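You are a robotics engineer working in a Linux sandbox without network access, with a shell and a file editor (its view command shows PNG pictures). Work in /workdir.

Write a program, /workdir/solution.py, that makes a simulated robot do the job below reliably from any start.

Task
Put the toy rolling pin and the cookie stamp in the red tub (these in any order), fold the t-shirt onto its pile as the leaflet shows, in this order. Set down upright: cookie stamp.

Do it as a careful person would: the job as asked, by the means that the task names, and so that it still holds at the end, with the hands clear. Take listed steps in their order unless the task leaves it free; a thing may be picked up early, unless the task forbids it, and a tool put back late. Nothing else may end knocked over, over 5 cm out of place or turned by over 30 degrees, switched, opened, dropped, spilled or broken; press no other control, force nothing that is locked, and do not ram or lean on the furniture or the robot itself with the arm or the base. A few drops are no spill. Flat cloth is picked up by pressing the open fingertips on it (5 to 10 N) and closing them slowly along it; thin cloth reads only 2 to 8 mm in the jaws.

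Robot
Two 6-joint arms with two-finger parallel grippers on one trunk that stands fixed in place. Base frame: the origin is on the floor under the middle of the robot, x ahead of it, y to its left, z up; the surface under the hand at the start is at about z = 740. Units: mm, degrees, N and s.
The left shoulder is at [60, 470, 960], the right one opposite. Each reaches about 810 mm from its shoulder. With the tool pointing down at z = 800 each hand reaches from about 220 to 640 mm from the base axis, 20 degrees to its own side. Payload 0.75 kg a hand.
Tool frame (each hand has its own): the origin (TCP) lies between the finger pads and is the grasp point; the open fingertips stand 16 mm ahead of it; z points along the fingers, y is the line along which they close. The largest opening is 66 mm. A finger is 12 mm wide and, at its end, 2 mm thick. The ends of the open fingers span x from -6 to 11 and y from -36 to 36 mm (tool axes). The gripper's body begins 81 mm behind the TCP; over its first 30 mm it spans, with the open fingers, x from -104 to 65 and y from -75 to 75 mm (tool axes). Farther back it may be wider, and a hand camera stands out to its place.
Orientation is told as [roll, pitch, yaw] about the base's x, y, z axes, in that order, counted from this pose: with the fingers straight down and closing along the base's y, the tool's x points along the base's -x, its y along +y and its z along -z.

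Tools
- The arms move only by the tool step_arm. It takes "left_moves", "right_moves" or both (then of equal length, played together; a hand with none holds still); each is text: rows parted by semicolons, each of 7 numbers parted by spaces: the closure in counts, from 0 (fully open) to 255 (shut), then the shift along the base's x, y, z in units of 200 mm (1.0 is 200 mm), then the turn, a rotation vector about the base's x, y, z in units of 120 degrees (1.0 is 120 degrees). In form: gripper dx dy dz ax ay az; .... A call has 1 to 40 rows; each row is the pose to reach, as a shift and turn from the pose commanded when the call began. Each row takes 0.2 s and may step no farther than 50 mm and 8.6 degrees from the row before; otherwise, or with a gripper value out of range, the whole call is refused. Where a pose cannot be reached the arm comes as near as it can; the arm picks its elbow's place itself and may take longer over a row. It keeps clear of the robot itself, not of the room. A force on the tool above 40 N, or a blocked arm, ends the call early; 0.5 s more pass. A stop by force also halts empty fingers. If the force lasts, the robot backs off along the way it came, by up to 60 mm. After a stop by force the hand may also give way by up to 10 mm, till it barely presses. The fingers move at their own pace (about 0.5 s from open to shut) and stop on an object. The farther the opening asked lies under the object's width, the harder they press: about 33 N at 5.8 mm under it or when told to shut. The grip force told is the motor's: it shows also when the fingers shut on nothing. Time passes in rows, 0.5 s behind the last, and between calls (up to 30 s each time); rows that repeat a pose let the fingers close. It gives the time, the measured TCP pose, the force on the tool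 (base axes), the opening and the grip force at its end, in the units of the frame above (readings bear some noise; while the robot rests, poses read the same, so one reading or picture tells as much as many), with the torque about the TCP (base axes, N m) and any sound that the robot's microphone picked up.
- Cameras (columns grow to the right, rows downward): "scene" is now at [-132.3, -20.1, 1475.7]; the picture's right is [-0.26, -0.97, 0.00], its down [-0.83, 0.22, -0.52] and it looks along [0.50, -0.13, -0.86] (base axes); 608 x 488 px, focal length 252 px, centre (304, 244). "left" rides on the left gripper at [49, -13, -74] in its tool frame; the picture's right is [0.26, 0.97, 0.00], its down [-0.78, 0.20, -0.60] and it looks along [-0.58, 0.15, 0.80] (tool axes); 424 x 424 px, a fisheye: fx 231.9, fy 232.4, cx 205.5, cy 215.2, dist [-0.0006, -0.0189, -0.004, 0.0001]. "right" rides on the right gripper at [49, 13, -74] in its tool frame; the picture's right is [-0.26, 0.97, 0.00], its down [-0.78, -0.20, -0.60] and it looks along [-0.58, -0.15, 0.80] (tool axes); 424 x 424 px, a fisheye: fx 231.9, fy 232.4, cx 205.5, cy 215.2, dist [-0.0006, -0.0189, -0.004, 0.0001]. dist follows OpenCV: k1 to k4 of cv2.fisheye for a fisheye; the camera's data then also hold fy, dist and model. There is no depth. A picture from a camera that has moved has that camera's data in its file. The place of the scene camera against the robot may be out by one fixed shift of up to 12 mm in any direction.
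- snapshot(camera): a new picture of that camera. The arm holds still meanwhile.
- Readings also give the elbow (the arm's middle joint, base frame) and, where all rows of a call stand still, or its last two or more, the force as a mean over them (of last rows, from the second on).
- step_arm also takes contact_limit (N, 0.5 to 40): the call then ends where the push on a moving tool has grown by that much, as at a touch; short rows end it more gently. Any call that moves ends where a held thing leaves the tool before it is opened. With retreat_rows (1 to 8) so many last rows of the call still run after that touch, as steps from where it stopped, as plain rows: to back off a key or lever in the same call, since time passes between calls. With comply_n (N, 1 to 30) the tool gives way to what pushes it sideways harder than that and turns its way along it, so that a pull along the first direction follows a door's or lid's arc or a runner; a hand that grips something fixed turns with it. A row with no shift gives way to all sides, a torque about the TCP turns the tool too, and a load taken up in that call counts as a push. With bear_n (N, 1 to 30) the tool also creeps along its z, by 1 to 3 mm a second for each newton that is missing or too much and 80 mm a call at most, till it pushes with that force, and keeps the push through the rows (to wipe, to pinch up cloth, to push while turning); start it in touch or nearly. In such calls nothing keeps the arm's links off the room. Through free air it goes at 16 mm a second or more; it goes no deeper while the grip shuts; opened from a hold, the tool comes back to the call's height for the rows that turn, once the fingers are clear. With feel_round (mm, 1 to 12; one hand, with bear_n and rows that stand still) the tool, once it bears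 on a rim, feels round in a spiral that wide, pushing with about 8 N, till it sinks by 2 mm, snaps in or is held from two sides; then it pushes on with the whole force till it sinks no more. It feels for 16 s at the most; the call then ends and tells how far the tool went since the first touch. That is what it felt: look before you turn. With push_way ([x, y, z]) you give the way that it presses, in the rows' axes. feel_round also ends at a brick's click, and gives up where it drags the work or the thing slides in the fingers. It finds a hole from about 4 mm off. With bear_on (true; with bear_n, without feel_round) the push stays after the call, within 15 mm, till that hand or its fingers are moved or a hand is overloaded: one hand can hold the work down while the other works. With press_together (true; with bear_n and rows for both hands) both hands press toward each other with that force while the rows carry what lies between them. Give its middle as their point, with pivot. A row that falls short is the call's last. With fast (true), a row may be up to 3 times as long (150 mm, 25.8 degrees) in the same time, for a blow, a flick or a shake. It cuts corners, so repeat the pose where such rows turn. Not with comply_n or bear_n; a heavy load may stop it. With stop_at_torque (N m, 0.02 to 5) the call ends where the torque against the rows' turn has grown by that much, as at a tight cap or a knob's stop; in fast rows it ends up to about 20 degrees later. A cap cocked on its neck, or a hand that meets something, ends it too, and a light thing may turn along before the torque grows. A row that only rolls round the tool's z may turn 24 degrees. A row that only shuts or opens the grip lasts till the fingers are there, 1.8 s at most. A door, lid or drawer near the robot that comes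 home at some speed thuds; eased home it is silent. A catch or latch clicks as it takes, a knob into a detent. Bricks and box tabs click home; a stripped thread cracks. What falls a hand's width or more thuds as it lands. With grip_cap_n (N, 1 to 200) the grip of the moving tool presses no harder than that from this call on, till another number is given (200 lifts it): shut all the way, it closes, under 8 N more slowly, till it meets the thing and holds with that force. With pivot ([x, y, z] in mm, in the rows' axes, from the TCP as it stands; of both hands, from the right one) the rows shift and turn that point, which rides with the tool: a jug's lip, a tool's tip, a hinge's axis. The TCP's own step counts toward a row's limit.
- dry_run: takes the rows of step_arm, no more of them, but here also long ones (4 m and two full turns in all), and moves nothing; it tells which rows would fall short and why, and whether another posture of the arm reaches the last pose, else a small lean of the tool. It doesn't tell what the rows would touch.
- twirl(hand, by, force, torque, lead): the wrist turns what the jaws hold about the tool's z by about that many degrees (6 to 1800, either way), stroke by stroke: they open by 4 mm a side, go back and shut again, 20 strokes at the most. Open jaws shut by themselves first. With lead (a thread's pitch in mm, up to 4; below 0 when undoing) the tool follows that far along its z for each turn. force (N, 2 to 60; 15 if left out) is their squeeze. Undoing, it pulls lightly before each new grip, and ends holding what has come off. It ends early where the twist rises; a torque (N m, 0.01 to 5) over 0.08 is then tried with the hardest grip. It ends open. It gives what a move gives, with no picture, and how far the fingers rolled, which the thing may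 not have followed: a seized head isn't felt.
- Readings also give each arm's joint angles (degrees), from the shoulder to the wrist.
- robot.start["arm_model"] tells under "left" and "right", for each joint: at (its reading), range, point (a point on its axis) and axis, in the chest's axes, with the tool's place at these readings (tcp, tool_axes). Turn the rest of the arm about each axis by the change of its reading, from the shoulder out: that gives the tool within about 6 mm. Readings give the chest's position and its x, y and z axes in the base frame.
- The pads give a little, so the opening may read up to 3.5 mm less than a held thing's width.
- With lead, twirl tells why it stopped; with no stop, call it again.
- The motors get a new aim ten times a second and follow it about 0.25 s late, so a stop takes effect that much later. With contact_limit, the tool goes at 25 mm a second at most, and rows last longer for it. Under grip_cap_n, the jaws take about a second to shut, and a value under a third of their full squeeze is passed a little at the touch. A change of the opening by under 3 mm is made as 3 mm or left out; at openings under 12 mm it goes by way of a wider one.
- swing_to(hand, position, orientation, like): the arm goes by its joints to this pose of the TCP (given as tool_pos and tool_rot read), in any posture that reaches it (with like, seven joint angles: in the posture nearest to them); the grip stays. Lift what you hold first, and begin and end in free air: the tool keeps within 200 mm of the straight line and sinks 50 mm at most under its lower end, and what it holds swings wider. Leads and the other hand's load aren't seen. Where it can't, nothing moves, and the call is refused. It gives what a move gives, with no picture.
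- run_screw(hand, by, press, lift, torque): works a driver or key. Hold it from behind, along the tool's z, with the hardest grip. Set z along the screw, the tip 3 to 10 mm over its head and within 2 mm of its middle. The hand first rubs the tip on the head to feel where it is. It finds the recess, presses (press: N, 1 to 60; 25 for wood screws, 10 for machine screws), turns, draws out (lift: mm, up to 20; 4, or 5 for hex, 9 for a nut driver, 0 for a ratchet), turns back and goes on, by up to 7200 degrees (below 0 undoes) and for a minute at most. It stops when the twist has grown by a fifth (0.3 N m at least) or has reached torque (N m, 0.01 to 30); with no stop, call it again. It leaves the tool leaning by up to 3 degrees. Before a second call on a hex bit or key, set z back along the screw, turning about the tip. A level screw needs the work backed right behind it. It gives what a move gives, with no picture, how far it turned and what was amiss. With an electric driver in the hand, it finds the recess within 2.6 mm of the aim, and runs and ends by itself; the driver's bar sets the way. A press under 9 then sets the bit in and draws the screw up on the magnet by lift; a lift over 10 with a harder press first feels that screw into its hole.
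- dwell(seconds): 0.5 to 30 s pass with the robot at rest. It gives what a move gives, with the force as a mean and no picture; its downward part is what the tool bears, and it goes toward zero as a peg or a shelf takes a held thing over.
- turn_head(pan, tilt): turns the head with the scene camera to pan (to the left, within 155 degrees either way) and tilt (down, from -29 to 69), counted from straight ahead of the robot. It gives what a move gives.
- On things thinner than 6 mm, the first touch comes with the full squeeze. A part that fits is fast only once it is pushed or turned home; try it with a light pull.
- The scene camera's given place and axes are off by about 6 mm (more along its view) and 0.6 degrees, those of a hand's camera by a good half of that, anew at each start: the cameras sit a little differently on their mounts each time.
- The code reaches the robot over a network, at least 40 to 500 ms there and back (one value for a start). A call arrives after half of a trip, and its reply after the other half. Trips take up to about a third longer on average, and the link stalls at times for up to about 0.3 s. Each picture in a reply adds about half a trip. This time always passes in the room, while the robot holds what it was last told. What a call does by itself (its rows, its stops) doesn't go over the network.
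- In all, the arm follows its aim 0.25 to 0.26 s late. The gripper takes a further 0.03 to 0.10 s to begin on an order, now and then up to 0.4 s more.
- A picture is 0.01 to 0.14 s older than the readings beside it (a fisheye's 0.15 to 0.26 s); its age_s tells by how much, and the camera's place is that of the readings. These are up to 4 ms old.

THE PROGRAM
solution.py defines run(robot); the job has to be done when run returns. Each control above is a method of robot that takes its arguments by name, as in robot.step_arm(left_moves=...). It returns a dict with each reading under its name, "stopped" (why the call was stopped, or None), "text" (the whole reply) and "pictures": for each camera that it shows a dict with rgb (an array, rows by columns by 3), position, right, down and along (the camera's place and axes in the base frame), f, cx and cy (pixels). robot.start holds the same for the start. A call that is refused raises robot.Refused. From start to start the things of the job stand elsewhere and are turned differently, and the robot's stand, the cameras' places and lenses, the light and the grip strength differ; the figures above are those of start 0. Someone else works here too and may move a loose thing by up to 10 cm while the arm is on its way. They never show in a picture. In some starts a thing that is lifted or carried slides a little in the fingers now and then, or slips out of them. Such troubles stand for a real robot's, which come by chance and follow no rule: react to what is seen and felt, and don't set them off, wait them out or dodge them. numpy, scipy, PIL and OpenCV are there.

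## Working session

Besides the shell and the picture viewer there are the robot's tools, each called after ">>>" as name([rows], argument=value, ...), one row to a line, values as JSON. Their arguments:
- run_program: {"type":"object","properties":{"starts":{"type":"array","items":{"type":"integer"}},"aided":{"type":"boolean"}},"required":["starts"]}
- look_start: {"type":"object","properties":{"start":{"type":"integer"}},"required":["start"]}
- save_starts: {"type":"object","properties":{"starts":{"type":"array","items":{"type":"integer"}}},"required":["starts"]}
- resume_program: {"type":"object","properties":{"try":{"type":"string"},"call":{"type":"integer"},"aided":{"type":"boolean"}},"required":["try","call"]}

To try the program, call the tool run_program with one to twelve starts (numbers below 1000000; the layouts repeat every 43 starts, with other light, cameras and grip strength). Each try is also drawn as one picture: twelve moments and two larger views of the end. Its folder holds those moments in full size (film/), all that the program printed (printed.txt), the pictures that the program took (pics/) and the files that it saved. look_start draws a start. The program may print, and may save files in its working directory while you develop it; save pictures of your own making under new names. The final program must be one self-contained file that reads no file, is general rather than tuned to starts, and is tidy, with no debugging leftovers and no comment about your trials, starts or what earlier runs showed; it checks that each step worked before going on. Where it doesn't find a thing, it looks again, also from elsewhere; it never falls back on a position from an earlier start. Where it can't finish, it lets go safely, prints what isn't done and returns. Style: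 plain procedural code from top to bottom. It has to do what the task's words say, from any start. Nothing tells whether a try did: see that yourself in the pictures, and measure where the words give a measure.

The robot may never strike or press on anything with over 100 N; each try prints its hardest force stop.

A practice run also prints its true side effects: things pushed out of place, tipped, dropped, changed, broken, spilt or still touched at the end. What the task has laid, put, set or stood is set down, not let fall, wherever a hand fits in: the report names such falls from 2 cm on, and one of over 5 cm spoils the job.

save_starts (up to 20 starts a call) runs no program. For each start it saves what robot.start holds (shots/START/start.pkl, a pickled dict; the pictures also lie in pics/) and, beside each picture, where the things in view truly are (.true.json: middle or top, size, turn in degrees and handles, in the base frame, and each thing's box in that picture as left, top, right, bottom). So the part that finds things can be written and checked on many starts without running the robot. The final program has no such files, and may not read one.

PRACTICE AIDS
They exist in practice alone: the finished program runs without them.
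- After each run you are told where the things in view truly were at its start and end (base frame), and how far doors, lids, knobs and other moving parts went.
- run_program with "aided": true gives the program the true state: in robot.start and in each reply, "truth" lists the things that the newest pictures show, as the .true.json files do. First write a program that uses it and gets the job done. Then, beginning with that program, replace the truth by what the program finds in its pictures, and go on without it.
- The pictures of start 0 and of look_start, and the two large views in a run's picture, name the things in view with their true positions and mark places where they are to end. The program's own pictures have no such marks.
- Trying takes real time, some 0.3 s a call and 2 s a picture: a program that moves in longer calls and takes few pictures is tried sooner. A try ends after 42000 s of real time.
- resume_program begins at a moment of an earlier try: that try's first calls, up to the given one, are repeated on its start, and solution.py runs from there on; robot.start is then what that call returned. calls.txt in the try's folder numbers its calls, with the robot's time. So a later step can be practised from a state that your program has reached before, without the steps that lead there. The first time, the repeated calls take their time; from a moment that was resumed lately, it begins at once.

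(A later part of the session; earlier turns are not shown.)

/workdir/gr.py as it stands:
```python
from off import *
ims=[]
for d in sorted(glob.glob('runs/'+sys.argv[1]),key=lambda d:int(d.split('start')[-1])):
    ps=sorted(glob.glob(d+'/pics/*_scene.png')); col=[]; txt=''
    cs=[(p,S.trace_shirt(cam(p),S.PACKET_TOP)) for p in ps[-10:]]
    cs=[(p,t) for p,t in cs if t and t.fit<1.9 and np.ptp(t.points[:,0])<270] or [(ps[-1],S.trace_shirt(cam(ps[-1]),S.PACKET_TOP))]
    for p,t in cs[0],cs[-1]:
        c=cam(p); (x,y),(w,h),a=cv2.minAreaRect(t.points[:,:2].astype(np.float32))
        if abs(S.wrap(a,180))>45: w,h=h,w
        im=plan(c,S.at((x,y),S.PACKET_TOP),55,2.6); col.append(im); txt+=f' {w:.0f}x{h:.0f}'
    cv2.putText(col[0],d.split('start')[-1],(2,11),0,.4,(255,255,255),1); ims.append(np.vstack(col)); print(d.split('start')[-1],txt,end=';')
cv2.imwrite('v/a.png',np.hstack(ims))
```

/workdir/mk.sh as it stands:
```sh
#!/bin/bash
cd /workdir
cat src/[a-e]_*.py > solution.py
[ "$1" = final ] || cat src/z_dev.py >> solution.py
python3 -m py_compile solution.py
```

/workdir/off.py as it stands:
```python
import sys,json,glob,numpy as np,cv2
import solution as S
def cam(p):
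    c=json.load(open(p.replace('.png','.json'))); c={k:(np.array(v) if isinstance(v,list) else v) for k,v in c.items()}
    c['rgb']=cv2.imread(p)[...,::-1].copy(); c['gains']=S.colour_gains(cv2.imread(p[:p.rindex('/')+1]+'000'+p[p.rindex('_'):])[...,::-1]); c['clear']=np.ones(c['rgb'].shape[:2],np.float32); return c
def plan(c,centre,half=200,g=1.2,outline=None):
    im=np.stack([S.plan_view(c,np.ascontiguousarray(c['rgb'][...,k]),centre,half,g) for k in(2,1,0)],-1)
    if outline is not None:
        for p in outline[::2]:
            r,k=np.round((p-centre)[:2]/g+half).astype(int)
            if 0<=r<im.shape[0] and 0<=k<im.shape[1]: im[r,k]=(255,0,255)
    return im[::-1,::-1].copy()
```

>>> run_program(starts=[30,31,32,33,34,35,36,37,38,39])

```text
start 30: the program ran to its end; ended at 365 s after 153 calls; force stops 0; side effects: none; picture: runs/114_start30/film.png
truly, at the start (base frame, mm): toy rolling pin middle [324.0, 22.0, 756.0], turned -90.0 degrees; kid tub top [505.0, 110.0, 744.0], turned -90.0 degrees; cookie stamp middle [452.0, -21.0, 771.0], turned -122.0 degrees; teal t-shirt middle [505.0, -239.0, 742.0], its own corners (two of the hem, then the upper outer ends) [[287.0, -107.0, 742.0], [314.0, -407.0, 743.0], [626.0, -460.0, 743.0], [586.0, -1.0, 743.0]], the middle of its top edge [684.0, -224.0, 742.0], 100% lying open; red tub middle [505.0, 110.0, 762.0], turned -90.0 degrees
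truly, at the end (base frame, mm): toy rolling pin middle [502.0, 91.0, 760.0], turned 7.0 degrees; kid tub top [505.0, 104.0, 744.0], turned -90.0 degrees; cookie stamp middle [442.0, 120.0, 775.0], turned -110.0 degrees; teal t-shirt middle [426.0, -633.0, 795.0], its own corners (two of the hem, then the upper outer ends) [[516.0, -604.0, 797.0], [516.0, -657.0, 788.0], [467.0, -598.0, 799.0], [477.0, -665.0, 800.0]], the middle of its top edge [520.0, -612.0, 815.0], 27% lying open; hexagon cake middle [345.0, 510.0, 758.0], turned -90.0 degrees; folded yellow t-shirt middle [426.0, -634.0, 770.0], turned -73.0 degrees; folded pink t-shirt middle [430.0, -633.0, 750.0], turned -74.0 degrees; hexagon cake middle [345.0, 600.0, 758.0], turned -90.0 degrees; jam tart middle [365.0, -815.0, 750.0], turned -90.0 degrees; birthday candle middle [474.0, 620.0, 775.0], turned -90.0 degrees; low wooden block middle [450.0, 620.0, 753.0], turned -90.0 degrees; chocolate brownie middle [455.0, -815.0, 751.0], turned -95.0 degrees; honey bun middle [365.0, -900.0, 752.0], turned -90.0 degrees; cake square middle [455.0, -900.0, 752.0], turned -86.0 degrees; t-shirt leaflet middle [681.0, -720.0, 873.0], turned -89.0 degrees
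truly, parts that move: white pastry box inner wall turns from 90 (shut) to 0 (open) degrees: 0 at the start, 0 to 0 on the way, 0 at the end; white pastry box front wall turns from 90 (shut) to 0 (open) degrees: -0 at the start, -0 to -0 on the way, -0 at the end; white pastry box right front ear turns from 90 (shut) to 0 (open) degrees: -0 at the start, -0 to -0 on the way, -0 at the end

start 31: the program ran to its end; ended at 318 s after 158 calls; force stops 0; side effects: none; picture: runs/114_start31/film.png
truly, at the start (base frame, mm): toy rolling pin middle [381.0, 190.0, 756.0], turned 69.0 degrees; kid tub top [555.0, 160.0, 744.0], turned -90.0 degrees; cookie stamp middle [380.0, 34.0, 771.0], turned -104.0 degrees; teal t-shirt middle [555.0, -190.0, 742.0], its own corners (two of the hem, then the upper outer ends) [[337.0, -57.0, 742.0], [364.0, -357.0, 743.0], [676.0, -410.0, 743.0], [636.0, 49.0, 743.0]], the middle of its top edge [734.0, -174.0, 742.0], 100% lying open; red tub middle [555.0, 160.0, 762.0], turned -90.0 degrees; hexagon cake middle [395.0, 560.0, 758.0], turned -90.0 degrees
truly, at the end (base frame, mm): toy rolling pin middle [556.0, 139.0, 760.0], turned 4.0 degrees; kid tub top [554.0, 153.0, 744.0], turned -89.0 degrees; cookie stamp middle [487.0, 170.0, 775.0], turned -83.0 degrees; teal t-shirt middle [458.0, -544.0, 796.0], its own corners (two of the hem, then the upper outer ends) [[535.0, -535.0, 786.0], [547.0, -572.0, 788.0], [495.0, -533.0, 797.0], [499.0, -586.0, 799.0]], the middle of its top edge [547.0, -536.0, 789.0], 26% lying open; folded yellow t-shirt middle [459.0, -546.0, 770.0], turned -89.0 degrees; hexagon cake middle [395.0, 560.0, 758.0], turned -90.0 degrees; folded pink t-shirt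 middle [462.0, -551.0, 750.0], turned -90.0 degrees; jam tart middle [415.0, -765.0, 750.0], turned -90.0 degrees; hexagon cake middle [395.0, 650.0, 758.0], turned -90.0 degrees; chocolate brownie middle [505.0, -765.0, 751.0], turned -95.0 degrees; honey bun middle [415.0, -850.0, 752.0], turned -90.0 degrees; low wooden block middle [500.0, 670.0, 753.0], turned -90.0 degrees; cake square middle [505.0, -850.0, 752.0], turned -86.0 degrees
truly, parts that move: white pastry box inner wall turns from 90 (shut) to 0 (open) degrees: 0 at the start, 0 to 0 on the way, 0 at the end; white pastry box wall top turns from 90 (shut) to 0 (open) degrees: -0 at the start, -0 to -0 on the way, -0 at the end; white pastry box front wall turns from 90 (shut) to 0 (open) degrees: -0 at the start, -0 to -0 on the way, -0 at the end

start 32: the program ran to its end; ended at 329 s after 151 calls; force stops 0; side effects: none; picture: runs/114_start32/film.png
truly, at the start (base frame, mm): toy rolling pin middle [350.0, 145.0, 756.0], turned -87.0 degrees; kid tub top [555.0, 160.0, 744.0], turned -90.0 degrees; cookie stamp middle [421.0, 39.0, 771.0], turned -118.0 degrees; teal t-shirt middle [555.0, -190.0, 742.0], its own corners (two of the hem, then the upper outer ends) [[337.0, -57.0, 742.0], [364.0, -357.0, 743.0], [676.0, -410.0, 743.0], [636.0, 49.0, 743.0]], the middle of its top edge [734.0, -174.0, 742.0], 100% lying open; red tub middle [555.0, 160.0, 762.0], turned -90.0 degrees
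truly, at the end (base frame, mm): toy rolling pin middle [557.0, 140.0, 760.0], turned 4.0 degrees; kid tub top [555.0, 154.0, 744.0], turned -89.0 degrees; cookie stamp middle [491.0, 168.0, 775.0], turned -102.0 degrees; teal t-shirt middle [434.0, -554.0, 796.0], its own corners (two of the hem, then the upper outer ends) [[517.0, -531.0, 786.0], [494.0, -618.0, 785.0], [472.0, -560.0, 788.0], [489.0, -585.0, 800.0]], the middle of its top edge [532.0, -555.0, 783.0], 27% lying open; folded yellow t-shirt middle [445.0, -560.0, 770.0], turned -92.0 degrees; hexagon cake middle [395.0, 560.0, 758.0], turned -90.0 degrees; folded pink t-shirt middle [451.0, -564.0, 750.0], turned -92.0 degrees; jam tart middle [415.0, -765.0, 750.0], turned -90.0 degrees; hexagon cake middle [395.0, 650.0, 758.0], turned -90.0 degrees; chocolate brownie middle [505.0, -765.0, 751.0], turned -95.0 degrees; honey bun middle [415.0, -850.0, 752.0], turned -90.0 degrees; low wooden block middle [500.0, 670.0, 753.0], turned -90.0 degrees; cake square middle [505.0, -850.0, 752.0], turned -86.0 degrees
truly, parts that move: white pastry box inner wall turns from 90 (shut) to 0 (open) degrees: 0 at the start, 0 to 0 on the way, 0 at the end; white pastry box wall top turns from 90 (shut) to 0 (open) degrees: -0 at the start, -0 to -0 on the way, -0 at the end; white pastry box front wall turns from 90 (shut) to 0 (open) degrees: -0 at the start, -0 to -0 on the way, -0 at the end; white pastry box right front ear turns from 90 (shut) to 0 (open) degrees: -0 at the start, -0 to -0 on the way, -0 at the end

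start 33: the program ran to its end; ended at 313 s after 153 calls; force stops 0; side effects: none; picture: runs/114_start33/film.png
truly, at the start (base frame, mm): toy rolling pin middle [333.0, 130.0, 756.0], turned 115.0 degrees; kid tub top [505.0, 110.0, 744.0], turned -90.0 degrees; cookie stamp middle [372.0, -54.0, 771.0], turned -76.0 degrees; teal t-shirt middle [505.0, -240.0, 742.0], its own corners (two of the hem, then the upper outer ends) [[287.0, -107.0, 742.0], [314.0, -407.0, 743.0], [626.0, -460.0, 743.0], [586.0, -1.0, 743.0]], the middle of its top edge [684.0, -224.0, 742.0], 100% lying open; red tub middle [505.0, 110.0, 762.0], turned -90.0 degrees
truly, at the end (base frame, mm): toy rolling pin middle [515.0, 91.0, 760.0], turned -176.0 degrees; kid tub top [506.0, 106.0, 744.0], turned -90.0 degrees; cookie stamp middle [440.0, 118.0, 775.0], turned -58.0 degrees; teal t-shirt middle [401.0, -626.0, 796.0], its own corners (two of the hem, then the upper outer ends) [[477.0, -609.0, 791.0], [466.0, -665.0, 793.0], [431.0, -654.0, 794.0], [453.0, -665.0, 805.0]], the middle of its top edge [495.0, -624.0, 785.0], 28% lying open; folded yellow t-shirt middle [409.0, -628.0, 770.0], turned -93.0 degrees; hexagon cake middle [345.0, 510.0, 758.0], turned -90.0 degrees; folded pink t-shirt middle [414.0, -633.0, 750.0], turned -93.0 degrees; hexagon cake middle [345.0, 600.0, 758.0], turned -90.0 degrees; birthday candle middle [474.0, 570.0, 775.0], turned -90.0 degrees; jam tart middle [365.0, -815.0, 750.0], turned -90.0 degrees; birthday candle middle [474.0, 620.0, 775.0], turned -90.0 degrees; low wooden block middle [450.0, 620.0, 753.0], turned -90.0 degrees; chocolate brownie middle [455.0, -815.0, 751.0], turned -95.0 degrees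; honey bun middle [365.0, -900.0, 752.0], turned -90.0 degrees; cake square middle [455.0, -900.0, 752.0], turned -86.0 degrees; t-shirt leaflet middle [660.0, -725.0, 873.0], turned -89.0 degrees
truly, parts that move: white pastry box inner wall turns from 90 (shut) to 0 (open) degrees: 0 at the start, 0 to 0 on the way, 0 at the end; white pastry box wall top turns from 90 (shut) to 0 (open) degrees: -0 at the start, -0 to -0 on the way, -0 at the end; white pastry box front wall turns from 90 (shut) to 0 (open) degrees: -0 at the start, -0 to -0 on the way, -0 at the end

start 34: the program ran to its end; ended at 366 s after 184 calls; force stops 0; side effects: none; picture: runs/114_start34/film.png
truly, at the start (base frame, mm): toy rolling pin middle [389.0, 132.0, 756.0], turned 85.0 degrees; kid tub top [555.0, 160.0, 744.0], turned -90.0 degrees; cookie stamp middle [496.0, 18.0, 771.0], turned -106.0 degrees; teal t-shirt middle [555.0, -190.0, 742.0], its own corners (two of the hem, then the upper outer ends) [[337.0, -57.0, 742.0], [364.0, -357.0, 743.0], [676.0, -410.0, 743.0], [636.0, 49.0, 743.0]], the middle of its top edge [734.0, -174.0, 742.0], 100% lying open; red tub middle [555.0, 160.0, 762.0], turned -90.0 degrees
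truly, at the end (base frame, mm): toy rolling pin middle [561.0, 138.0, 760.0], turned -175.0 degrees; kid tub top [557.0, 152.0, 744.0], turned -89.0 degrees; cookie stamp middle [489.0, 166.0, 775.0], turned -94.0 degrees; teal t-shirt middle [435.0, -561.0, 794.0], its own corners (two of the hem, then the upper outer ends) [[516.0, -541.0, 799.0], [517.0, -591.0, 788.0], [472.0, -588.0, 793.0], [487.0, -586.0, 803.0]], the middle of its top edge [532.0, -565.0, 784.0], 28% lying open; folded yellow t-shirt middle [441.0, -558.0, 770.0], turned -91.0 degrees; hexagon cake middle [395.0, 560.0, 758.0], turned -90.0 degrees; folded pink t-shirt middle [447.0, -562.0, 750.0], turned -91.0 degrees; jam tart middle [415.0, -765.0, 750.0], turned -90.0 degrees; hexagon cake middle [395.0, 650.0, 758.0], turned -90.0 degrees; chocolate brownie middle [505.0, -765.0, 751.0], turned -95.0 degrees; honey bun middle [415.0, -850.0, 752.0], turned -90.0 degrees; low wooden block middle [500.0, 670.0, 753.0], turned -90.0 degrees; cake square middle [505.0, -850.0, 752.0], turned -86.0 degrees; t-shirt leaflet middle [712.0, -697.0, 873.0], turned -86.0 degrees
truly, parts that move: white pastry box inner wall turns from 90 (shut) to 0 (open) degrees: 0 at the start, 0 to 0 on the way, 0 at the end; white pastry box wall top turns from 90 (shut) to 0 (open) degrees: -0 at the start, -0 to -0 on the way, -0 at the end; white pastry box front wall turns from 90 (shut) to 0 (open) degrees: -0 at the start, -0 to -0 on the way, -0 at the end

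start 35: the program ran to its end; ended at 331 s after 175 calls; force stops 0; side effects: none; picture: runs/114_start35/film.png
truly, at the start (base frame, mm): toy rolling pin middle [277.0, 52.0, 756.0], turned -84.0 degrees; kid tub top [455.0, 160.0, 744.0], turned -90.0 degrees; cookie stamp middle [387.0, 19.0, 771.0], turned -101.0 degrees; teal t-shirt middle [455.0, -189.0, 742.0], its own corners (two of the hem, then the upper outer ends) [[237.0, -57.0, 742.0], [264.0, -357.0, 743.0], [576.0, -410.0, 743.0], [535.0, 49.0, 743.0]], the middle of its top edge [634.0, -174.0, 742.0], 100% lying open; red tub middle [455.0, 160.0, 762.0], turned -90.0 degrees; folded yellow t-shirt middle [370.0, -506.0, 770.0], turned -83.0 degrees
truly, at the end (base frame, mm): toy rolling pin middle [465.0, 145.0, 760.0], turned 4.0 degrees; kid tub top [465.0, 158.0, 744.0], turned -90.0 degrees; cookie stamp middle [396.0, 174.0, 775.0], turned -90.0 degrees; teal t-shirt middle [372.0, -498.0, 794.0], its own corners (two of the hem, then the upper outer ends) [[467.0, -469.0, 790.0], [453.0, -548.0, 792.0], [447.0, -549.0, 802.0], [431.0, -515.0, 802.0]], the middle of its top edge [460.0, -456.0, 795.0], 30% lying open; folded yellow t-shirt middle [369.0, -495.0, 770.0], turned -84.0 degrees; hexagon cake middle [295.0, 560.0, 758.0], turned -90.0 degrees; jam tart middle [315.0, -765.0, 750.0], turned -90.0 degrees; folded pink t-shirt middle [375.0, -494.0, 750.0], turned -84.0 degrees; chocolate brownie middle [405.0, -765.0, 751.0], turned -95.0 degrees; birthday candle middle [424.0, 620.0, 775.0], turned -90.0 degrees; hexagon cake middle [295.0, 650.0, 758.0], turned -90.0 degrees; honey bun middle [315.0, -850.0, 752.0], turned -90.0 degrees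; birthday candle middle [424.0, 670.0, 775.0], turned -90.0 degrees; low wooden block middle [400.0, 670.0, 753.0], turned -90.0 degrees; cake square middle [405.0, -850.0, 752.0], turned -86.0 degrees; t-shirt leaflet middle [650.0, -695.0, 873.0], turned -85.0 degrees
truly, parts that move: white pastry box inner wall turns from 90 (shut) to 0 (open) degrees: 0 at the start, 0 to 0 on the way, 0 at the end; white pastry box wall top turns from 90 (shut) to 0 (open) degrees: -0 at the start, -0 to -0 on the way, -0 at the end

start 36: the program ran to its end; ended at 342 s after 159 calls; force stops 0; side effects: none; picture: runs/114_start36/film.png
truly, at the start (base frame, mm): toy rolling pin middle [355.0, 116.0, 756.0], turned -96.0 degrees; kid tub top [505.0, 110.0, 744.0], turned -90.0 degrees; cookie stamp middle [333.0, -9.0, 771.0], turned -80.0 degrees; teal t-shirt middle [505.0, -239.0, 742.0], its own corners (two of the hem, then the upper outer ends) [[287.0, -107.0, 742.0], [314.0, -407.0, 743.0], [626.0, -460.0, 743.0], [586.0, -1.0, 743.0]], the middle of its top edge [684.0, -224.0, 742.0], 100% lying open; red tub middle [505.0, 110.0, 762.0], turned -90.0 degrees
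truly, at the end (base frame, mm): toy rolling pin middle [508.0, 99.0, 760.0], turned 5.0 degrees; kid tub top [512.0, 110.0, 744.0], turned -90.0 degrees; cookie stamp middle [445.0, 128.0, 775.0], turned -62.0 degrees; teal t-shirt middle [452.0, -612.0, 795.0], its own corners (two of the hem, then the upper outer ends) [[527.0, -598.0, 793.0], [540.0, -649.0, 786.0], [477.0, -587.0, 797.0], [508.0, -654.0, 802.0]], the middle of its top edge [541.0, -638.0, 789.0], 28% lying open; hexagon cake middle [345.0, 510.0, 758.0], turned -90.0 degrees; folded yellow t-shirt middle [452.0, -609.0, 770.0], turned -95.0 degrees; folded pink t-shirt middle [456.0, -614.0, 750.0], turned -95.0 degrees; hexagon cake middle [345.0, 600.0, 758.0], turned -90.0 degrees; jam tart middle [365.0, -815.0, 750.0], turned -90.0 degrees; low wooden block middle [450.0, 620.0, 753.0], turned -90.0 degrees; chocolate brownie middle [455.0, -815.0, 751.0], turned -95.0 degrees; honey bun middle [365.0, -900.0, 752.0], turned -90.0 degrees; cake square middle [455.0, -900.0, 752.0], turned -86.0 degrees
truly, parts that move: white pastry box inner wall turns from 90 (shut) to 0 (open) degrees: 0 at the start, 0 to 0 on the way, 0 at the end; white pastry box wall top turns from 90 (shut) to 0 (open) degrees: -0 at the start, -0 to -0 on the way, -0 at the end; white pastry box front wall turns from 90 (shut) to 0 (open) degrees: -0 at the start, -0 to -0 on the way, -0 at the end

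start 37: the program ran to its end; ended at 330 s after 170 calls; force stops 0; side effects: none; picture: runs/114_start37/film.png
truly, at the start (base frame, mm): toy rolling pin middle [317.0, 190.0, 756.0], turned -88.0 degrees; kid tub top [505.0, 210.0, 744.0], turned -90.0 degrees; cookie stamp middle [470.0, 93.0, 771.0], turned -112.0 degrees; teal t-shirt middle [505.0, -139.0, 742.0], its own corners (two of the hem, then the upper outer ends) [[287.0, -7.0, 742.0], [314.0, -307.0, 743.0], [626.0, -360.0, 743.0], [585.0, 99.0, 743.0]], the middle of its top edge [684.0, -124.0, 742.0], 100% lying open; red tub middle [505.0, 210.0, 762.0], turned -90.0 degrees
truly, at the end (base frame, mm): toy rolling pin middle [508.0, 197.0, 760.0], turned 4.0 degrees; kid tub top [506.0, 210.0, 744.0], turned -90.0 degrees; cookie stamp middle [441.0, 222.0, 775.0], turned -98.0 degrees; teal t-shirt middle [421.0, -515.0, 794.0], its own corners (two of the hem, then the upper outer ends) [[509.0, -487.0, 785.0], [501.0, -555.0, 788.0], [463.0, -498.0, 787.0], [452.0, -577.0, 813.0]], the middle of its top edge [516.0, -549.0, 784.0], 28% lying open; jam tart middle [365.0, -715.0, 750.0], turned -90.0 degrees; folded yellow t-shirt middle [434.0, -517.0, 770.0], turned -110.0 degrees; folded pink t-shirt middle [434.0, -522.0, 750.0], turned -109.0 degrees; hexagon cake middle [345.0, 610.0, 758.0], turned -90.0 degrees; chocolate brownie middle [455.0, -715.0, 751.0], turned -95.0 degrees; honey bun middle [365.0, -800.0, 752.0], turned -90.0 degrees; cake square middle [455.0, -800.0, 752.0], turned -86.0 degrees; hexagon cake middle [345.0, 700.0, 758.0], turned -90.0 degrees; red tub middle [506.0, 210.0, 762.0], turned -90.0 degrees; white pastry box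 inner wall middle [440.0, -901.0, 741.0], turned to 0.0 degrees (shut 90.0, open 0.0); low wooden block middle [450.0, 720.0, 753.0], turned -90.0 degrees; white pastry box right front ear middle [334.0, -956.0, 741.0], turned to -0.0 degrees (shut 90.0, open 0.0)
truly, parts that move: white pastry box inner wall turns from 90 (shut) to 0 (open) degrees: 0 at the start, 0 to 0 on the way, 0 at the end; white pastry box right front ear turns from 90 (shut) to 0 (open) degrees: -0 at the start, -0 to -0 on the way, -0 at the end; white pastry box wall top turns from 90 (shut) to 0 (open) degrees: -0 at the start, -0 to -0 on the way, -0 at the end; white pastry box front wall turns from 90 (shut) to 0 (open) degrees: -0 at the start, -0 to -0 on the way, -0 at the end

start 38: the program ran to its end; ended at 315 s after 150 calls; force stops 0; side effects: none; picture: runs/114_start38/film.png
truly, at the start (base frame, mm): toy rolling pin middle [370.0, 96.0, 756.0], turned -76.0 degrees; kid tub top [555.0, 160.0, 744.0], turned -90.0 degrees; cookie stamp middle [448.0, 42.0, 771.0], turned -88.0 degrees; teal t-shirt middle [555.0, -189.0, 742.0], its own corners (two of the hem, then the upper outer ends) [[337.0, -57.0, 742.0], [364.0, -357.0, 743.0], [676.0, -410.0, 743.0], [635.0, 49.0, 743.0]], the middle of its top edge [734.0, -174.0, 742.0], 100% lying open; red tub middle [555.0, 160.0, 762.0], turned -90.0 degrees
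truly, at the end (base frame, mm): toy rolling pin middle [560.0, 137.0, 760.0], turned 5.0 degrees; kid tub top [556.0, 153.0, 744.0], turned -89.0 degrees; cookie stamp middle [490.0, 170.0, 775.0], turned -75.0 degrees; teal t-shirt middle [445.0, -573.0, 797.0], its own corners (two of the hem, then the upper outer ends) [[537.0, -532.0, 782.0], [512.0, -579.0, 789.0], [476.0, -602.0, 798.0], [483.0, -623.0, 802.0]], the middle of its top edge [542.0, -560.0, 782.0], 26% lying open; folded yellow t-shirt middle [445.0, -570.0, 770.0], turned -82.0 degrees; hexagon cake middle [395.0, 560.0, 758.0], turned -90.0 degrees; folded pink t-shirt middle [450.0, -570.0, 750.0], turned -83.0 degrees; jam tart middle [415.0, -765.0, 750.0], turned -90.0 degrees; hexagon cake middle [395.0, 650.0, 758.0], turned -90.0 degrees; chocolate brownie middle [505.0, -765.0, 751.0], turned -95.0 degrees; honey bun middle [415.0, -850.0, 752.0], turned -90.0 degrees; cake square middle [505.0, -850.0, 752.0], turned -86.0 degrees; low wooden block middle [500.0, 670.0, 753.0], turned -90.0 degrees
truly, parts that move: white pastry box inner wall turns from 90 (shut) to 0 (open) degrees: 0 at the start, 0 to 0 on the way, 0 at the end; white pastry box front wall turns from 90 (shut) to 0 (open) degrees: -0 at the start, -0 to -0 on the way, -0 at the end; white pastry box right front ear turns from 90 (shut) to 0 (open) degrees: -0 at the start, -0 to -0 on the way, -0 at the end; white pastry box wall top turns from 90 (shut) to 0 (open) degrees: -0 at the start, -0 to -0 on the way, -0 at the end

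start 39: the program ran to its end; ended at 317 s after 140 calls; force stops 0; side effects: none; picture: runs/114_start39/film.png
truly, at the start (base frame, mm): toy rolling pin middle [277.0, 60.0, 756.0], turned -106.0 degrees; kid tub top [455.0, 160.0, 744.0], turned -90.0 degrees; cookie stamp middle [389.0, 29.0, 771.0], turned -90.0 degrees; teal t-shirt middle [455.0, -190.0, 742.0], its own corners (two of the hem, then the upper outer ends) [[237.0, -57.0, 742.0], [264.0, -357.0, 743.0], [576.0, -410.0, 743.0], [536.0, 49.0, 743.0]], the middle of its top edge [634.0, -174.0, 742.0], 100% lying open; red tub middle [455.0, 160.0, 762.0], turned -90.0 degrees
truly, at the end (base frame, mm): toy rolling pin middle [453.0, 144.0, 760.0], turned 4.0 degrees; kid tub top [456.0, 154.0, 744.0], turned -91.0 degrees; cookie stamp middle [388.0, 174.0, 775.0], turned -79.0 degrees; teal t-shirt middle [352.0, -526.0, 797.0], its own corners (two of the hem, then the upper outer ends) [[432.0, -500.0, 791.0], [433.0, -544.0, 798.0], [404.0, -510.0, 802.0], [398.0, -560.0, 821.0]], the middle of its top edge [446.0, -503.0, 793.0], 26% lying open; folded yellow t-shirt middle [368.0, -524.0, 770.0], turned -82.0 degrees; hexagon cake middle [295.0, 560.0, 758.0], turned -90.0 degrees; folded pink t-shirt middle [370.0, -525.0, 750.0], turned -83.0 degrees; jam tart middle [315.0, -765.0, 750.0], turned -90.0 degrees; chocolate brownie middle [405.0, -765.0, 751.0], turned -95.0 degrees; birthday candle middle [424.0, 620.0, 775.0], turned -90.0 degrees; hexagon cake middle [295.0, 650.0, 758.0], turned -90.0 degrees; honey bun middle [315.0, -850.0, 752.0], turned -90.0 degrees; birthday candle middle [424.0, 670.0, 775.0], turned -90.0 degrees; cake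 square middle [405.0, -850.0, 752.0], turned -86.0 degrees; low wooden block middle [400.0, 670.0, 753.0], turned -90.0 degrees; t-shirt leaflet middle [655.0, -658.0, 873.0], turned -81.0 degrees
truly, parts that move: white pastry box inner wall turns from 90 (shut) to 0 (open) degrees: 0 at the start, 0 to 0 on the way, 0 at the end; white pastry box wall top turns from 90 (shut) to 0 (open) degrees: -0 at the start, -0 to -0 on the way, -0 at the end
```

```bash
cd /workdir && python3 gr.py '114_*'; echo; for d in runs/114_*; do echo -n "$d: $(tail -1 $d/calls.txt | cut -d' ' -f1) "; cat $d/printed.txt | head -3; echo; done; python3 -c "
import cv2; a=cv2.imread('v/a.png'); cv2.imwrite('v/a.png',cv2.resize(a,None,fx=1.5,fy=1.5,interpolation=cv2.INTER_CUBIC))"
```

```text
30  204x172 203x184;31  192x184 194x191;32  196x184 197x187;33  198x185 200x196;34  188x183 187x187;35  197x200 197x196;36  193x182 195x187;37  193x197 200x194;38  203x169 205x175;39  218x179 217x191;
runs/114_start30: 153 
runs/114_start31: 158 
runs/114_start32: 151 
runs/114_start33: 153 
runs/114_start34: 184 
runs/114_start35: 175 
runs/114_start36: 159 
runs/114_start37: 170 
runs/114_start38: 150 
runs/114_start39: 140 
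```

View /workdir/v/a.png

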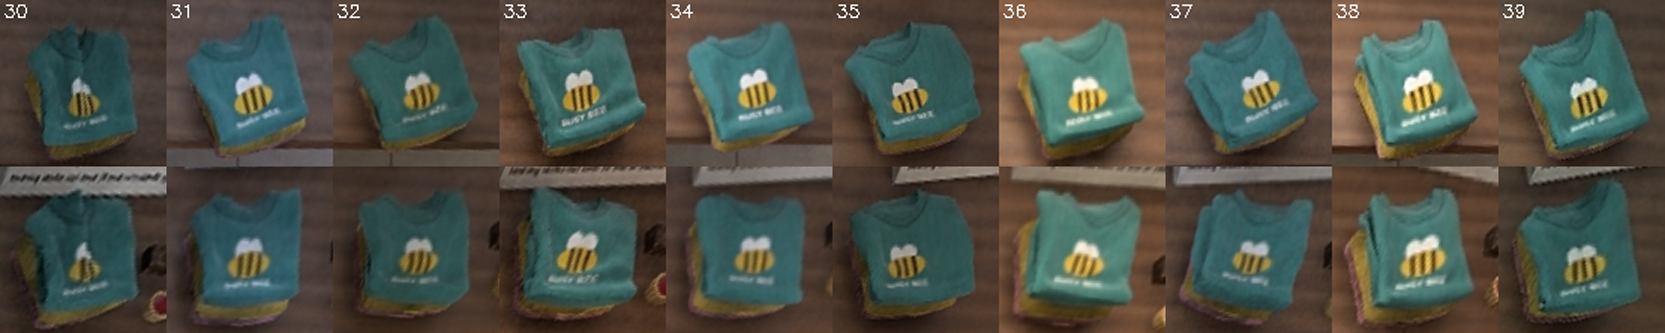

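```bash
cd /workdir && ./mk.sh && for i in 1 2 3 4; do echo "wake(); view('4',795); y=D.T['folded yellow t-shirt']; grade(SimpleNamespace(place=np.array(y['centre']),yaw=y['yaw']+90)); L('  G',D.T['teal t-shirt']); L('  G',y)" > q/$i; done
```

```text
(no output)
```

>>> resume_program(try="114_start30", call=153, aided=true)

```text
start 30: the program ran to its end; ended at 374 s after 9 calls; force stops 0; side effects: none; picture: runs/115_start30/film.png
truly, at the start (base frame, mm): toy rolling pin middle [324.0, 22.0, 756.0], turned -90.0 degrees; kid tub top [505.0, 110.0, 744.0], turned -90.0 degrees; cookie stamp middle [452.0, -21.0, 771.0], turned -122.0 degrees; teal t-shirt middle [505.0, -239.0, 742.0], its own corners (two of the hem, then the upper outer ends) [[287.0, -107.0, 742.0], [314.0, -407.0, 743.0], [626.0, -460.0, 743.0], [586.0, -1.0, 743.0]], the middle of its top edge [684.0, -224.0, 742.0], 100% lying open; red tub middle [505.0, 110.0, 762.0], turned -90.0 degrees
truly, at the end (base frame, mm): toy rolling pin middle [502.0, 91.0, 760.0], turned 7.0 degrees; kid tub top [505.0, 104.0, 744.0], turned -90.0 degrees; cookie stamp middle [442.0, 120.0, 775.0], turned -110.0 degrees; teal t-shirt middle [426.0, -633.0, 795.0], its own corners (two of the hem, then the upper outer ends) [[516.0, -604.0, 797.0], [516.0, -657.0, 788.0], [467.0, -598.0, 799.0], [477.0, -665.0, 800.0]], the middle of its top edge [520.0, -612.0, 815.0], 27% lying open; hexagon cake middle [345.0, 510.0, 758.0], turned -90.0 degrees; folded yellow t-shirt middle [426.0, -634.0, 770.0], turned -73.0 degrees; folded pink t-shirt middle [430.0, -633.0, 750.0], turned -74.0 degrees; hexagon cake middle [345.0, 600.0, 758.0], turned -90.0 degrees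; jam tart middle [365.0, -815.0, 750.0], turned -90.0 degrees; low wooden block middle [450.0, 620.0, 753.0], turned -90.0 degrees; chocolate brownie middle [455.0, -815.0, 751.0], turned -95.0 degrees; honey bun middle [365.0, -900.0, 752.0], turned -90.0 degrees; cake square middle [455.0, -900.0, 752.0], turned -86.0 degrees; t-shirt leaflet middle [681.0, -720.0, 873.0], turned -89.0 degrees
truly, parts that move: white pastry box inner wall turns from 90 (shut) to 0 (open) degrees: 0 at the start, 0 to 0 on the way, 0 at the end; white pastry box wall top turns from 90 (shut) to 0 (open) degrees: -0 at the start, -0 to -0 on the way, -0 at the end; white pastry box front wall turns from 90 (shut) to 0 (open) degrees: -0 at the start, -0 to -0 on the way, -0 at the end
```

>>> resume_program(try="114_start35", call=175, aided=true)

```text
start 35: the program ran to its end; ended at 337 s after 9 calls; force stops 0; side effects: none; picture: runs/116_start35/film.png
truly, at the start (base frame, mm): toy rolling pin middle [277.0, 52.0, 756.0], turned -84.0 degrees; kid tub top [455.0, 160.0, 744.0], turned -90.0 degrees; cookie stamp middle [387.0, 19.0, 771.0], turned -101.0 degrees; teal t-shirt middle [455.0, -189.0, 742.0], its own corners (two of the hem, then the upper outer ends) [[237.0, -57.0, 742.0], [264.0, -357.0, 743.0], [576.0, -410.0, 743.0], [535.0, 49.0, 743.0]], the middle of its top edge [634.0, -174.0, 742.0], 100% lying open; red tub middle [455.0, 160.0, 762.0], turned -90.0 degrees; folded yellow t-shirt middle [370.0, -506.0, 770.0], turned -83.0 degrees
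truly, at the end (base frame, mm): toy rolling pin middle [465.0, 145.0, 760.0], turned 4.0 degrees; kid tub top [465.0, 158.0, 744.0], turned -90.0 degrees; cookie stamp middle [396.0, 174.0, 775.0], turned -90.0 degrees; teal t-shirt middle [372.0, -498.0, 794.0], its own corners (two of the hem, then the upper outer ends) [[467.0, -469.0, 790.0], [453.0, -548.0, 792.0], [447.0, -549.0, 802.0], [431.0, -515.0, 802.0]], the middle of its top edge [460.0, -456.0, 795.0], 30% lying open; hexagon cake middle [295.0, 560.0, 758.0], turned -90.0 degrees; folded yellow t-shirt middle [369.0, -495.0, 770.0], turned -84.0 degrees; folded pink t-shirt middle [375.0, -494.0, 750.0], turned -84.0 degrees; jam tart middle [315.0, -765.0, 750.0], turned -90.0 degrees; chocolate brownie middle [405.0, -765.0, 751.0], turned -95.0 degrees; birthday candle middle [424.0, 620.0, 775.0], turned -90.0 degrees; hexagon cake middle [295.0, 650.0, 758.0], turned -90.0 degrees; honey bun middle [315.0, -850.0, 752.0], turned -90.0 degrees; birthday candle middle [424.0, 670.0, 775.0], turned -90.0 degrees; low wooden block middle [400.0, 670.0, 753.0], turned -90.0 degrees; cake square middle [405.0, -850.0, 752.0], turned -86.0 degrees; t-shirt leaflet middle [650.0, -695.0, 873.0], turned -85.0 degrees
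truly, parts that move: white pastry box inner wall turns from 90 (shut) to 0 (open) degrees: 0 at the start, 0 to 0 on the way, 0 at the end; white pastry box wall top turns from 90 (shut) to 0 (open) degrees: -0 at the start, -0 to -0 on the way, -0 at the end
```

>>> resume_program(try="114_start39", call=140, aided=true)

```text
start 39: the program ran to its end; ended at 326 s after 9 calls; force stops 0; side effects: none; picture: runs/117_start39/film.png
truly, at the start (base frame, mm): toy rolling pin middle [277.0, 60.0, 756.0], turned -106.0 degrees; kid tub top [455.0, 160.0, 744.0], turned -90.0 degrees; cookie stamp middle [389.0, 29.0, 771.0], turned -90.0 degrees; teal t-shirt middle [455.0, -190.0, 742.0], its own corners (two of the hem, then the upper outer ends) [[237.0, -57.0, 742.0], [264.0, -357.0, 743.0], [576.0, -410.0, 743.0], [536.0, 49.0, 743.0]], the middle of its top edge [634.0, -174.0, 742.0], 100% lying open; red tub middle [455.0, 160.0, 762.0], turned -90.0 degrees
truly, at the end (base frame, mm): toy rolling pin middle [453.0, 144.0, 760.0], turned 4.0 degrees; kid tub top [456.0, 154.0, 744.0], turned -91.0 degrees; cookie stamp middle [388.0, 174.0, 775.0], turned -79.0 degrees; teal t-shirt middle [352.0, -526.0, 797.0], its own corners (two of the hem, then the upper outer ends) [[432.0, -500.0, 791.0], [433.0, -544.0, 798.0], [404.0, -510.0, 802.0], [398.0, -560.0, 821.0]], the middle of its top edge [446.0, -503.0, 793.0], 26% lying open; folded yellow t-shirt middle [368.0, -524.0, 770.0], turned -82.0 degrees; hexagon cake middle [295.0, 560.0, 758.0], turned -90.0 degrees; folded pink t-shirt middle [370.0, -525.0, 750.0], turned -83.0 degrees; jam tart middle [315.0, -765.0, 750.0], turned -90.0 degrees; chocolate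 brownie middle [405.0, -765.0, 751.0], turned -95.0 degrees; birthday candle middle [424.0, 620.0, 775.0], turned -90.0 degrees; hexagon cake middle [295.0, 650.0, 758.0], turned -90.0 degrees; honey bun middle [315.0, -850.0, 752.0], turned -90.0 degrees; birthday candle middle [424.0, 670.0, 775.0], turned -90.0 degrees; low wooden block middle [400.0, 670.0, 753.0], turned -90.0 degrees; cake square middle [405.0, -850.0, 752.0], turned -86.0 degrees; t-shirt leaflet middle [655.0, -658.0, 873.0], turned -81.0 degrees
truly, parts that move: white pastry box inner wall turns from 90 (shut) to 0 (open) degrees: 0 at the start, 0 to 0 on the way, 0 at the end; white pastry box wall top turns from 90 (shut) to 0 (open) degrees: -0 at the start, -0 to -0 on the way, -0 at the end
```

>>> resume_program(try="114_start37", call=170, aided=true)

```text
start 37: the program ran to its end; ended at 337 s after 9 calls; force stops 0; side effects: none; picture: runs/118_start37/film.png
truly, at the start (base frame, mm): toy rolling pin middle [317.0, 190.0, 756.0], turned -88.0 degrees; kid tub top [505.0, 210.0, 744.0], turned -90.0 degrees; cookie stamp middle [470.0, 93.0, 771.0], turned -112.0 degrees; teal t-shirt middle [505.0, -139.0, 742.0], its own corners (two of the hem, then the upper outer ends) [[287.0, -7.0, 742.0], [314.0, -307.0, 743.0], [626.0, -360.0, 743.0], [585.0, 99.0, 743.0]], the middle of its top edge [684.0, -124.0, 742.0], 100% lying open; red tub middle [505.0, 210.0, 762.0], turned -90.0 degrees
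truly, at the end (base frame, mm): toy rolling pin middle [508.0, 197.0, 760.0], turned 4.0 degrees; kid tub top [506.0, 210.0, 744.0], turned -90.0 degrees; cookie stamp middle [441.0, 222.0, 775.0], turned -98.0 degrees; teal t-shirt middle [421.0, -515.0, 794.0], its own corners (two of the hem, then the upper outer ends) [[509.0, -487.0, 785.0], [501.0, -555.0, 788.0], [463.0, -498.0, 787.0], [452.0, -577.0, 813.0]], the middle of its top edge [516.0, -549.0, 784.0], 28% lying open; jam tart middle [365.0, -715.0, 750.0], turned -90.0 degrees; folded yellow t-shirt middle [434.0, -517.0, 770.0], turned -110.0 degrees; hexagon cake middle [345.0, 610.0, 758.0], turned -90.0 degrees; folded pink t-shirt middle [434.0, -522.0, 750.0], turned -109.0 degrees; chocolate brownie middle [455.0, -715.0, 751.0], turned -95.0 degrees; honey bun middle [365.0, -800.0, 752.0], turned -90.0 degrees; cake square middle [455.0, -800.0, 752.0], turned -86.0 degrees; hexagon cake middle [345.0, 700.0, 758.0], turned -90.0 degrees; red tub middle [506.0, 210.0, 762.0], turned -90.0 degrees; low wooden block middle [450.0, 720.0, 753.0], turned -90.0 degrees; white pastry box inner wall middle [440.0, -901.0, 741.0], turned to 0.0 degrees (shut 90.0, open 0.0); white pastry box right front ear middle [334.0, -956.0, 741.0], turned to -0.0 degrees (shut 90.0, open 0.0)
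truly, parts that move: white pastry box inner wall turns from 90 (shut) to 0 (open) degrees: 0 at the start, 0 to 0 on the way, 0 at the end; white pastry box right front ear turns from 90 (shut) to 0 (open) degrees: -0 at the start, -0 to -0 on the way, -0 at the end; white pastry box wall top turns from 90 (shut) to 0 (open) degrees: -0 at the start, -0 to -0 on the way, -0 at the end; white pastry box front wall turns from 90 (shut) to 0 (open) degrees: -0 at the start, -0 to -0 on the way, -0 at the end
```

```bash
cd /workdir && ./mk.sh final; for r in 115 116 117 118; do ls -d runs/${r}_*; grep -hE "  G (u|cor)|TROUBLE" runs/${r}_*/log.txt | cut -c1-250; done; grep -h "  G {" runs/115*/log.txt | cut -c1-900; python3 -c "
import cv2,glob,numpy as np
cv2.imwrite('v/a.png',np.hstack([cv2.imread(glob.glob(f'runs/{r}_*/view_4.png')[0]) for r in (115,116,117,118)]))"
```

```text
runs/115_start30
  G u [-106,102] l [112,107,93,99] r [-66,-76,-83,-82]
  G cor [[-71,90],[-96,-63],[72,-89],[93,73]] hem [[95,2],[79,-48]] neck [96,-6] top 829
runs/116_start35
  G u [-99,98] l [102,103,118,122] r [-81,-85,-82,-68]
  G cor [[-86,71],[-80,-95],[78,-93],[79,101]] hem [[100,16],[78,-61]] neck [95,29] top 815
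runs/117_start39
  G u [-93,128] l [87,84,94,101] r [-89,-88,-86,-84]
  G cor [[-99,72],[-99,-85],[83,-55],[60,92]] hem [[67,15],[62,-29]] neck [80,10] top 829
runs/118_start37
  G u [-97,118] l [95,111,117,107] r [-83,-77,-77,-71]
  G cor [[-78,-91],[97,-63],[76,84],[-99,64]] hem [[60,54],[76,-13]] neck [88,-2] top 817
  G {'name': 'teal t-shirt', 'centre': [426.0, -633.0, 795.0], 'corners': [[332.0, -569.0, 797.0], [352.0, -722.0, 804.0], [521.0, -698.0, 800.0], [494.0, -537.0, 789.0]], 'top_z': 829.0, 'own_corners': [[516.0, -604.0, 797.0], [516.0, -657.0, 788.0], [467.0, -598.0, 799.0], [477.0, -665.0, 800.0]], 'lies_open': 0.27, 'neck': [520.0, -612.0, 815.0]}
  G {'name': 'folded yellow t-shirt', 'centre': [426.0, -634.0, 770.0], 'size': [180.0, 199.0, 20.0], 'yaw': -73.0, 'tilt': 0, 'foot_top_z': [760.0, 781.0]}
```

View /workdir/v/a.png

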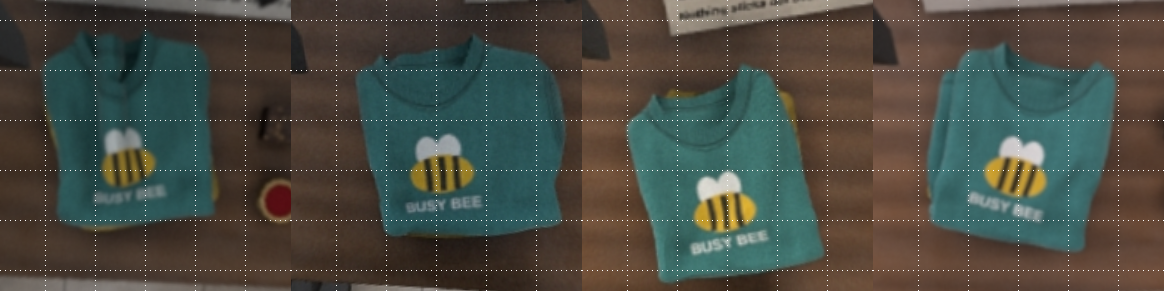

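```bash
cd /workdir; cat sh.py; cat rt.py; cat off.py; cmp solution.py runs/114_start30/solution.py && echo final-in-place
```

```text
from off import *
ims=[]
for d in sorted(sum([glob.glob('runs/'+a) for a in sys.argv[1:]],[]),key=lambda d:int(d.split('start')[-1])):
    ps=sorted(glob.glob(d+'/pics/*_scene.png'))
    cs=[(p,S.trace_shirt(cam(p),S.PACKET_TOP)) for p in ps[-11:]]
    ok=[i for i,(p,t) in enumerate(cs) if t and t.fit<1.9 and np.ptp(t.points[:,0])<270]
    if not ok or ok[0]==0: continue
    p,t=cs[ok[0]]; ps_,_=cs[ok[0]-1]; c=cam(ps_); st=S.trace_shirt(c,S.CLOTH+10)
    pile=S.match(c,S.yellowness(c),S.PILE,S.at((380,-260),S.PILE_TOP-13),0,100,50,150); pile.yaw-=2.5
    q=(t.points-pile.place)@S.turn(pile.yaw*S.UP); s=[q[abs(q[:,0]-u)<12,1] for u in(-70,-25,25,60)]
    o=st.points; (l,ly),(r,ry)=(S.edge(o,S.unit(0),S.unit(sd),.2,.8) for sd in(90,-90)); y=(ly+ry)/2; w=(o-(l+r)/2)@S.turn(y*S.UP); w[:,0]-=w[:,0].min()
    ws=[w[abs(w[:,0]-u)<8,1] for u in(40,120,200,280,340)]
    n=d.split('start')[-1]
    print(n.rjust(4),'strip l',[int(x.max()) for x in ws],'r',[int(x.min()) for x in ws],'yaw %d'%y,'| pack l',[int(x.max()) for x in s],'r',[int(x.min()) for x in s],'w',int(np.ptp(q[:,1])),'pile',pile.place[:2].round(),int(pile.yaw))
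    a=plan(c,S.at((o.min(0)+o.max(0))/2,S.CLOTH+10),85,2.6)[:,35:136]; b=plan(cam(p),S.at(pile.place,S.PACKET_TOP),50,2.6)
    cv2.putText(a,n,(2,11),0,.4,(255,255,255),1); ims.append(np.vstack([a,b]))
ims+=[ims[0]*0]*(-len(ims)%12)
cv2.imwrite('v/a.png',np.vstack([np.hstack(ims[i:i+12]) for i in range(0,len(ims),12)]))
import glob,sys
for d in sorted(sum([glob.glob('runs/'+a) for a in sys.argv[1:]],[]),key=lambda d:int(d.split('start')[-1])):
    c=[l.split() for l in open(d+'/calls.txt') if l[0].isdigit()]
    k=[i for i in range(1,len(c)-1) if c[i][3]=='snapshot' and c[i-1][3]=='snapshot' and c[i+1][3]=='step_arm']
    ps=sorted(p.split('/')[-1] for p in glob.glob(d+'/pics/*.png'))
    if not k: continue
    i=k[-1]; j=i+1
    while c[j][3]!='snapshot': j+=1
    print(d.split('start')[-1],f'@{c[i][0]}',[round(float(c[m][1])-float(c[m-1][1]),1) for m in range(i+1,j)])
import sys,json,glob,numpy as np,cv2
import solution as S
def cam(p):
    c=json.load(open(p.replace('.png','.json'))); c={k:(np.array(v) if isinstance(v,list) else v) for k,v in c.items()}
    c['rgb']=cv2.imread(p)[...,::-1].copy(); c['gains']=S.colour_gains(cv2.imread(p[:p.rindex('/')+1]+'000'+p[p.rindex('_'):])[...,::-1]); c['clear']=np.ones(c['rgb'].shape[:2],np.float32); return c
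def plan(c,centre,half=200,g=1.2,outline=None):
    im=np.stack([S.plan_view(c,np.ascontiguousarray(c['rgb'][...,k]),centre,half,g) for k in(2,1,0)],-1)
    if outline is not None:
        for p in outline[::2]:
            r,k=np.round((p-centre)[:2]/g+half).astype(int)
            if 0<=r<im.shape[0] and 0<=k<im.shape[1]: im[r,k]=(255,0,255)
    return im[::-1,::-1].copy()
final-in-place
```

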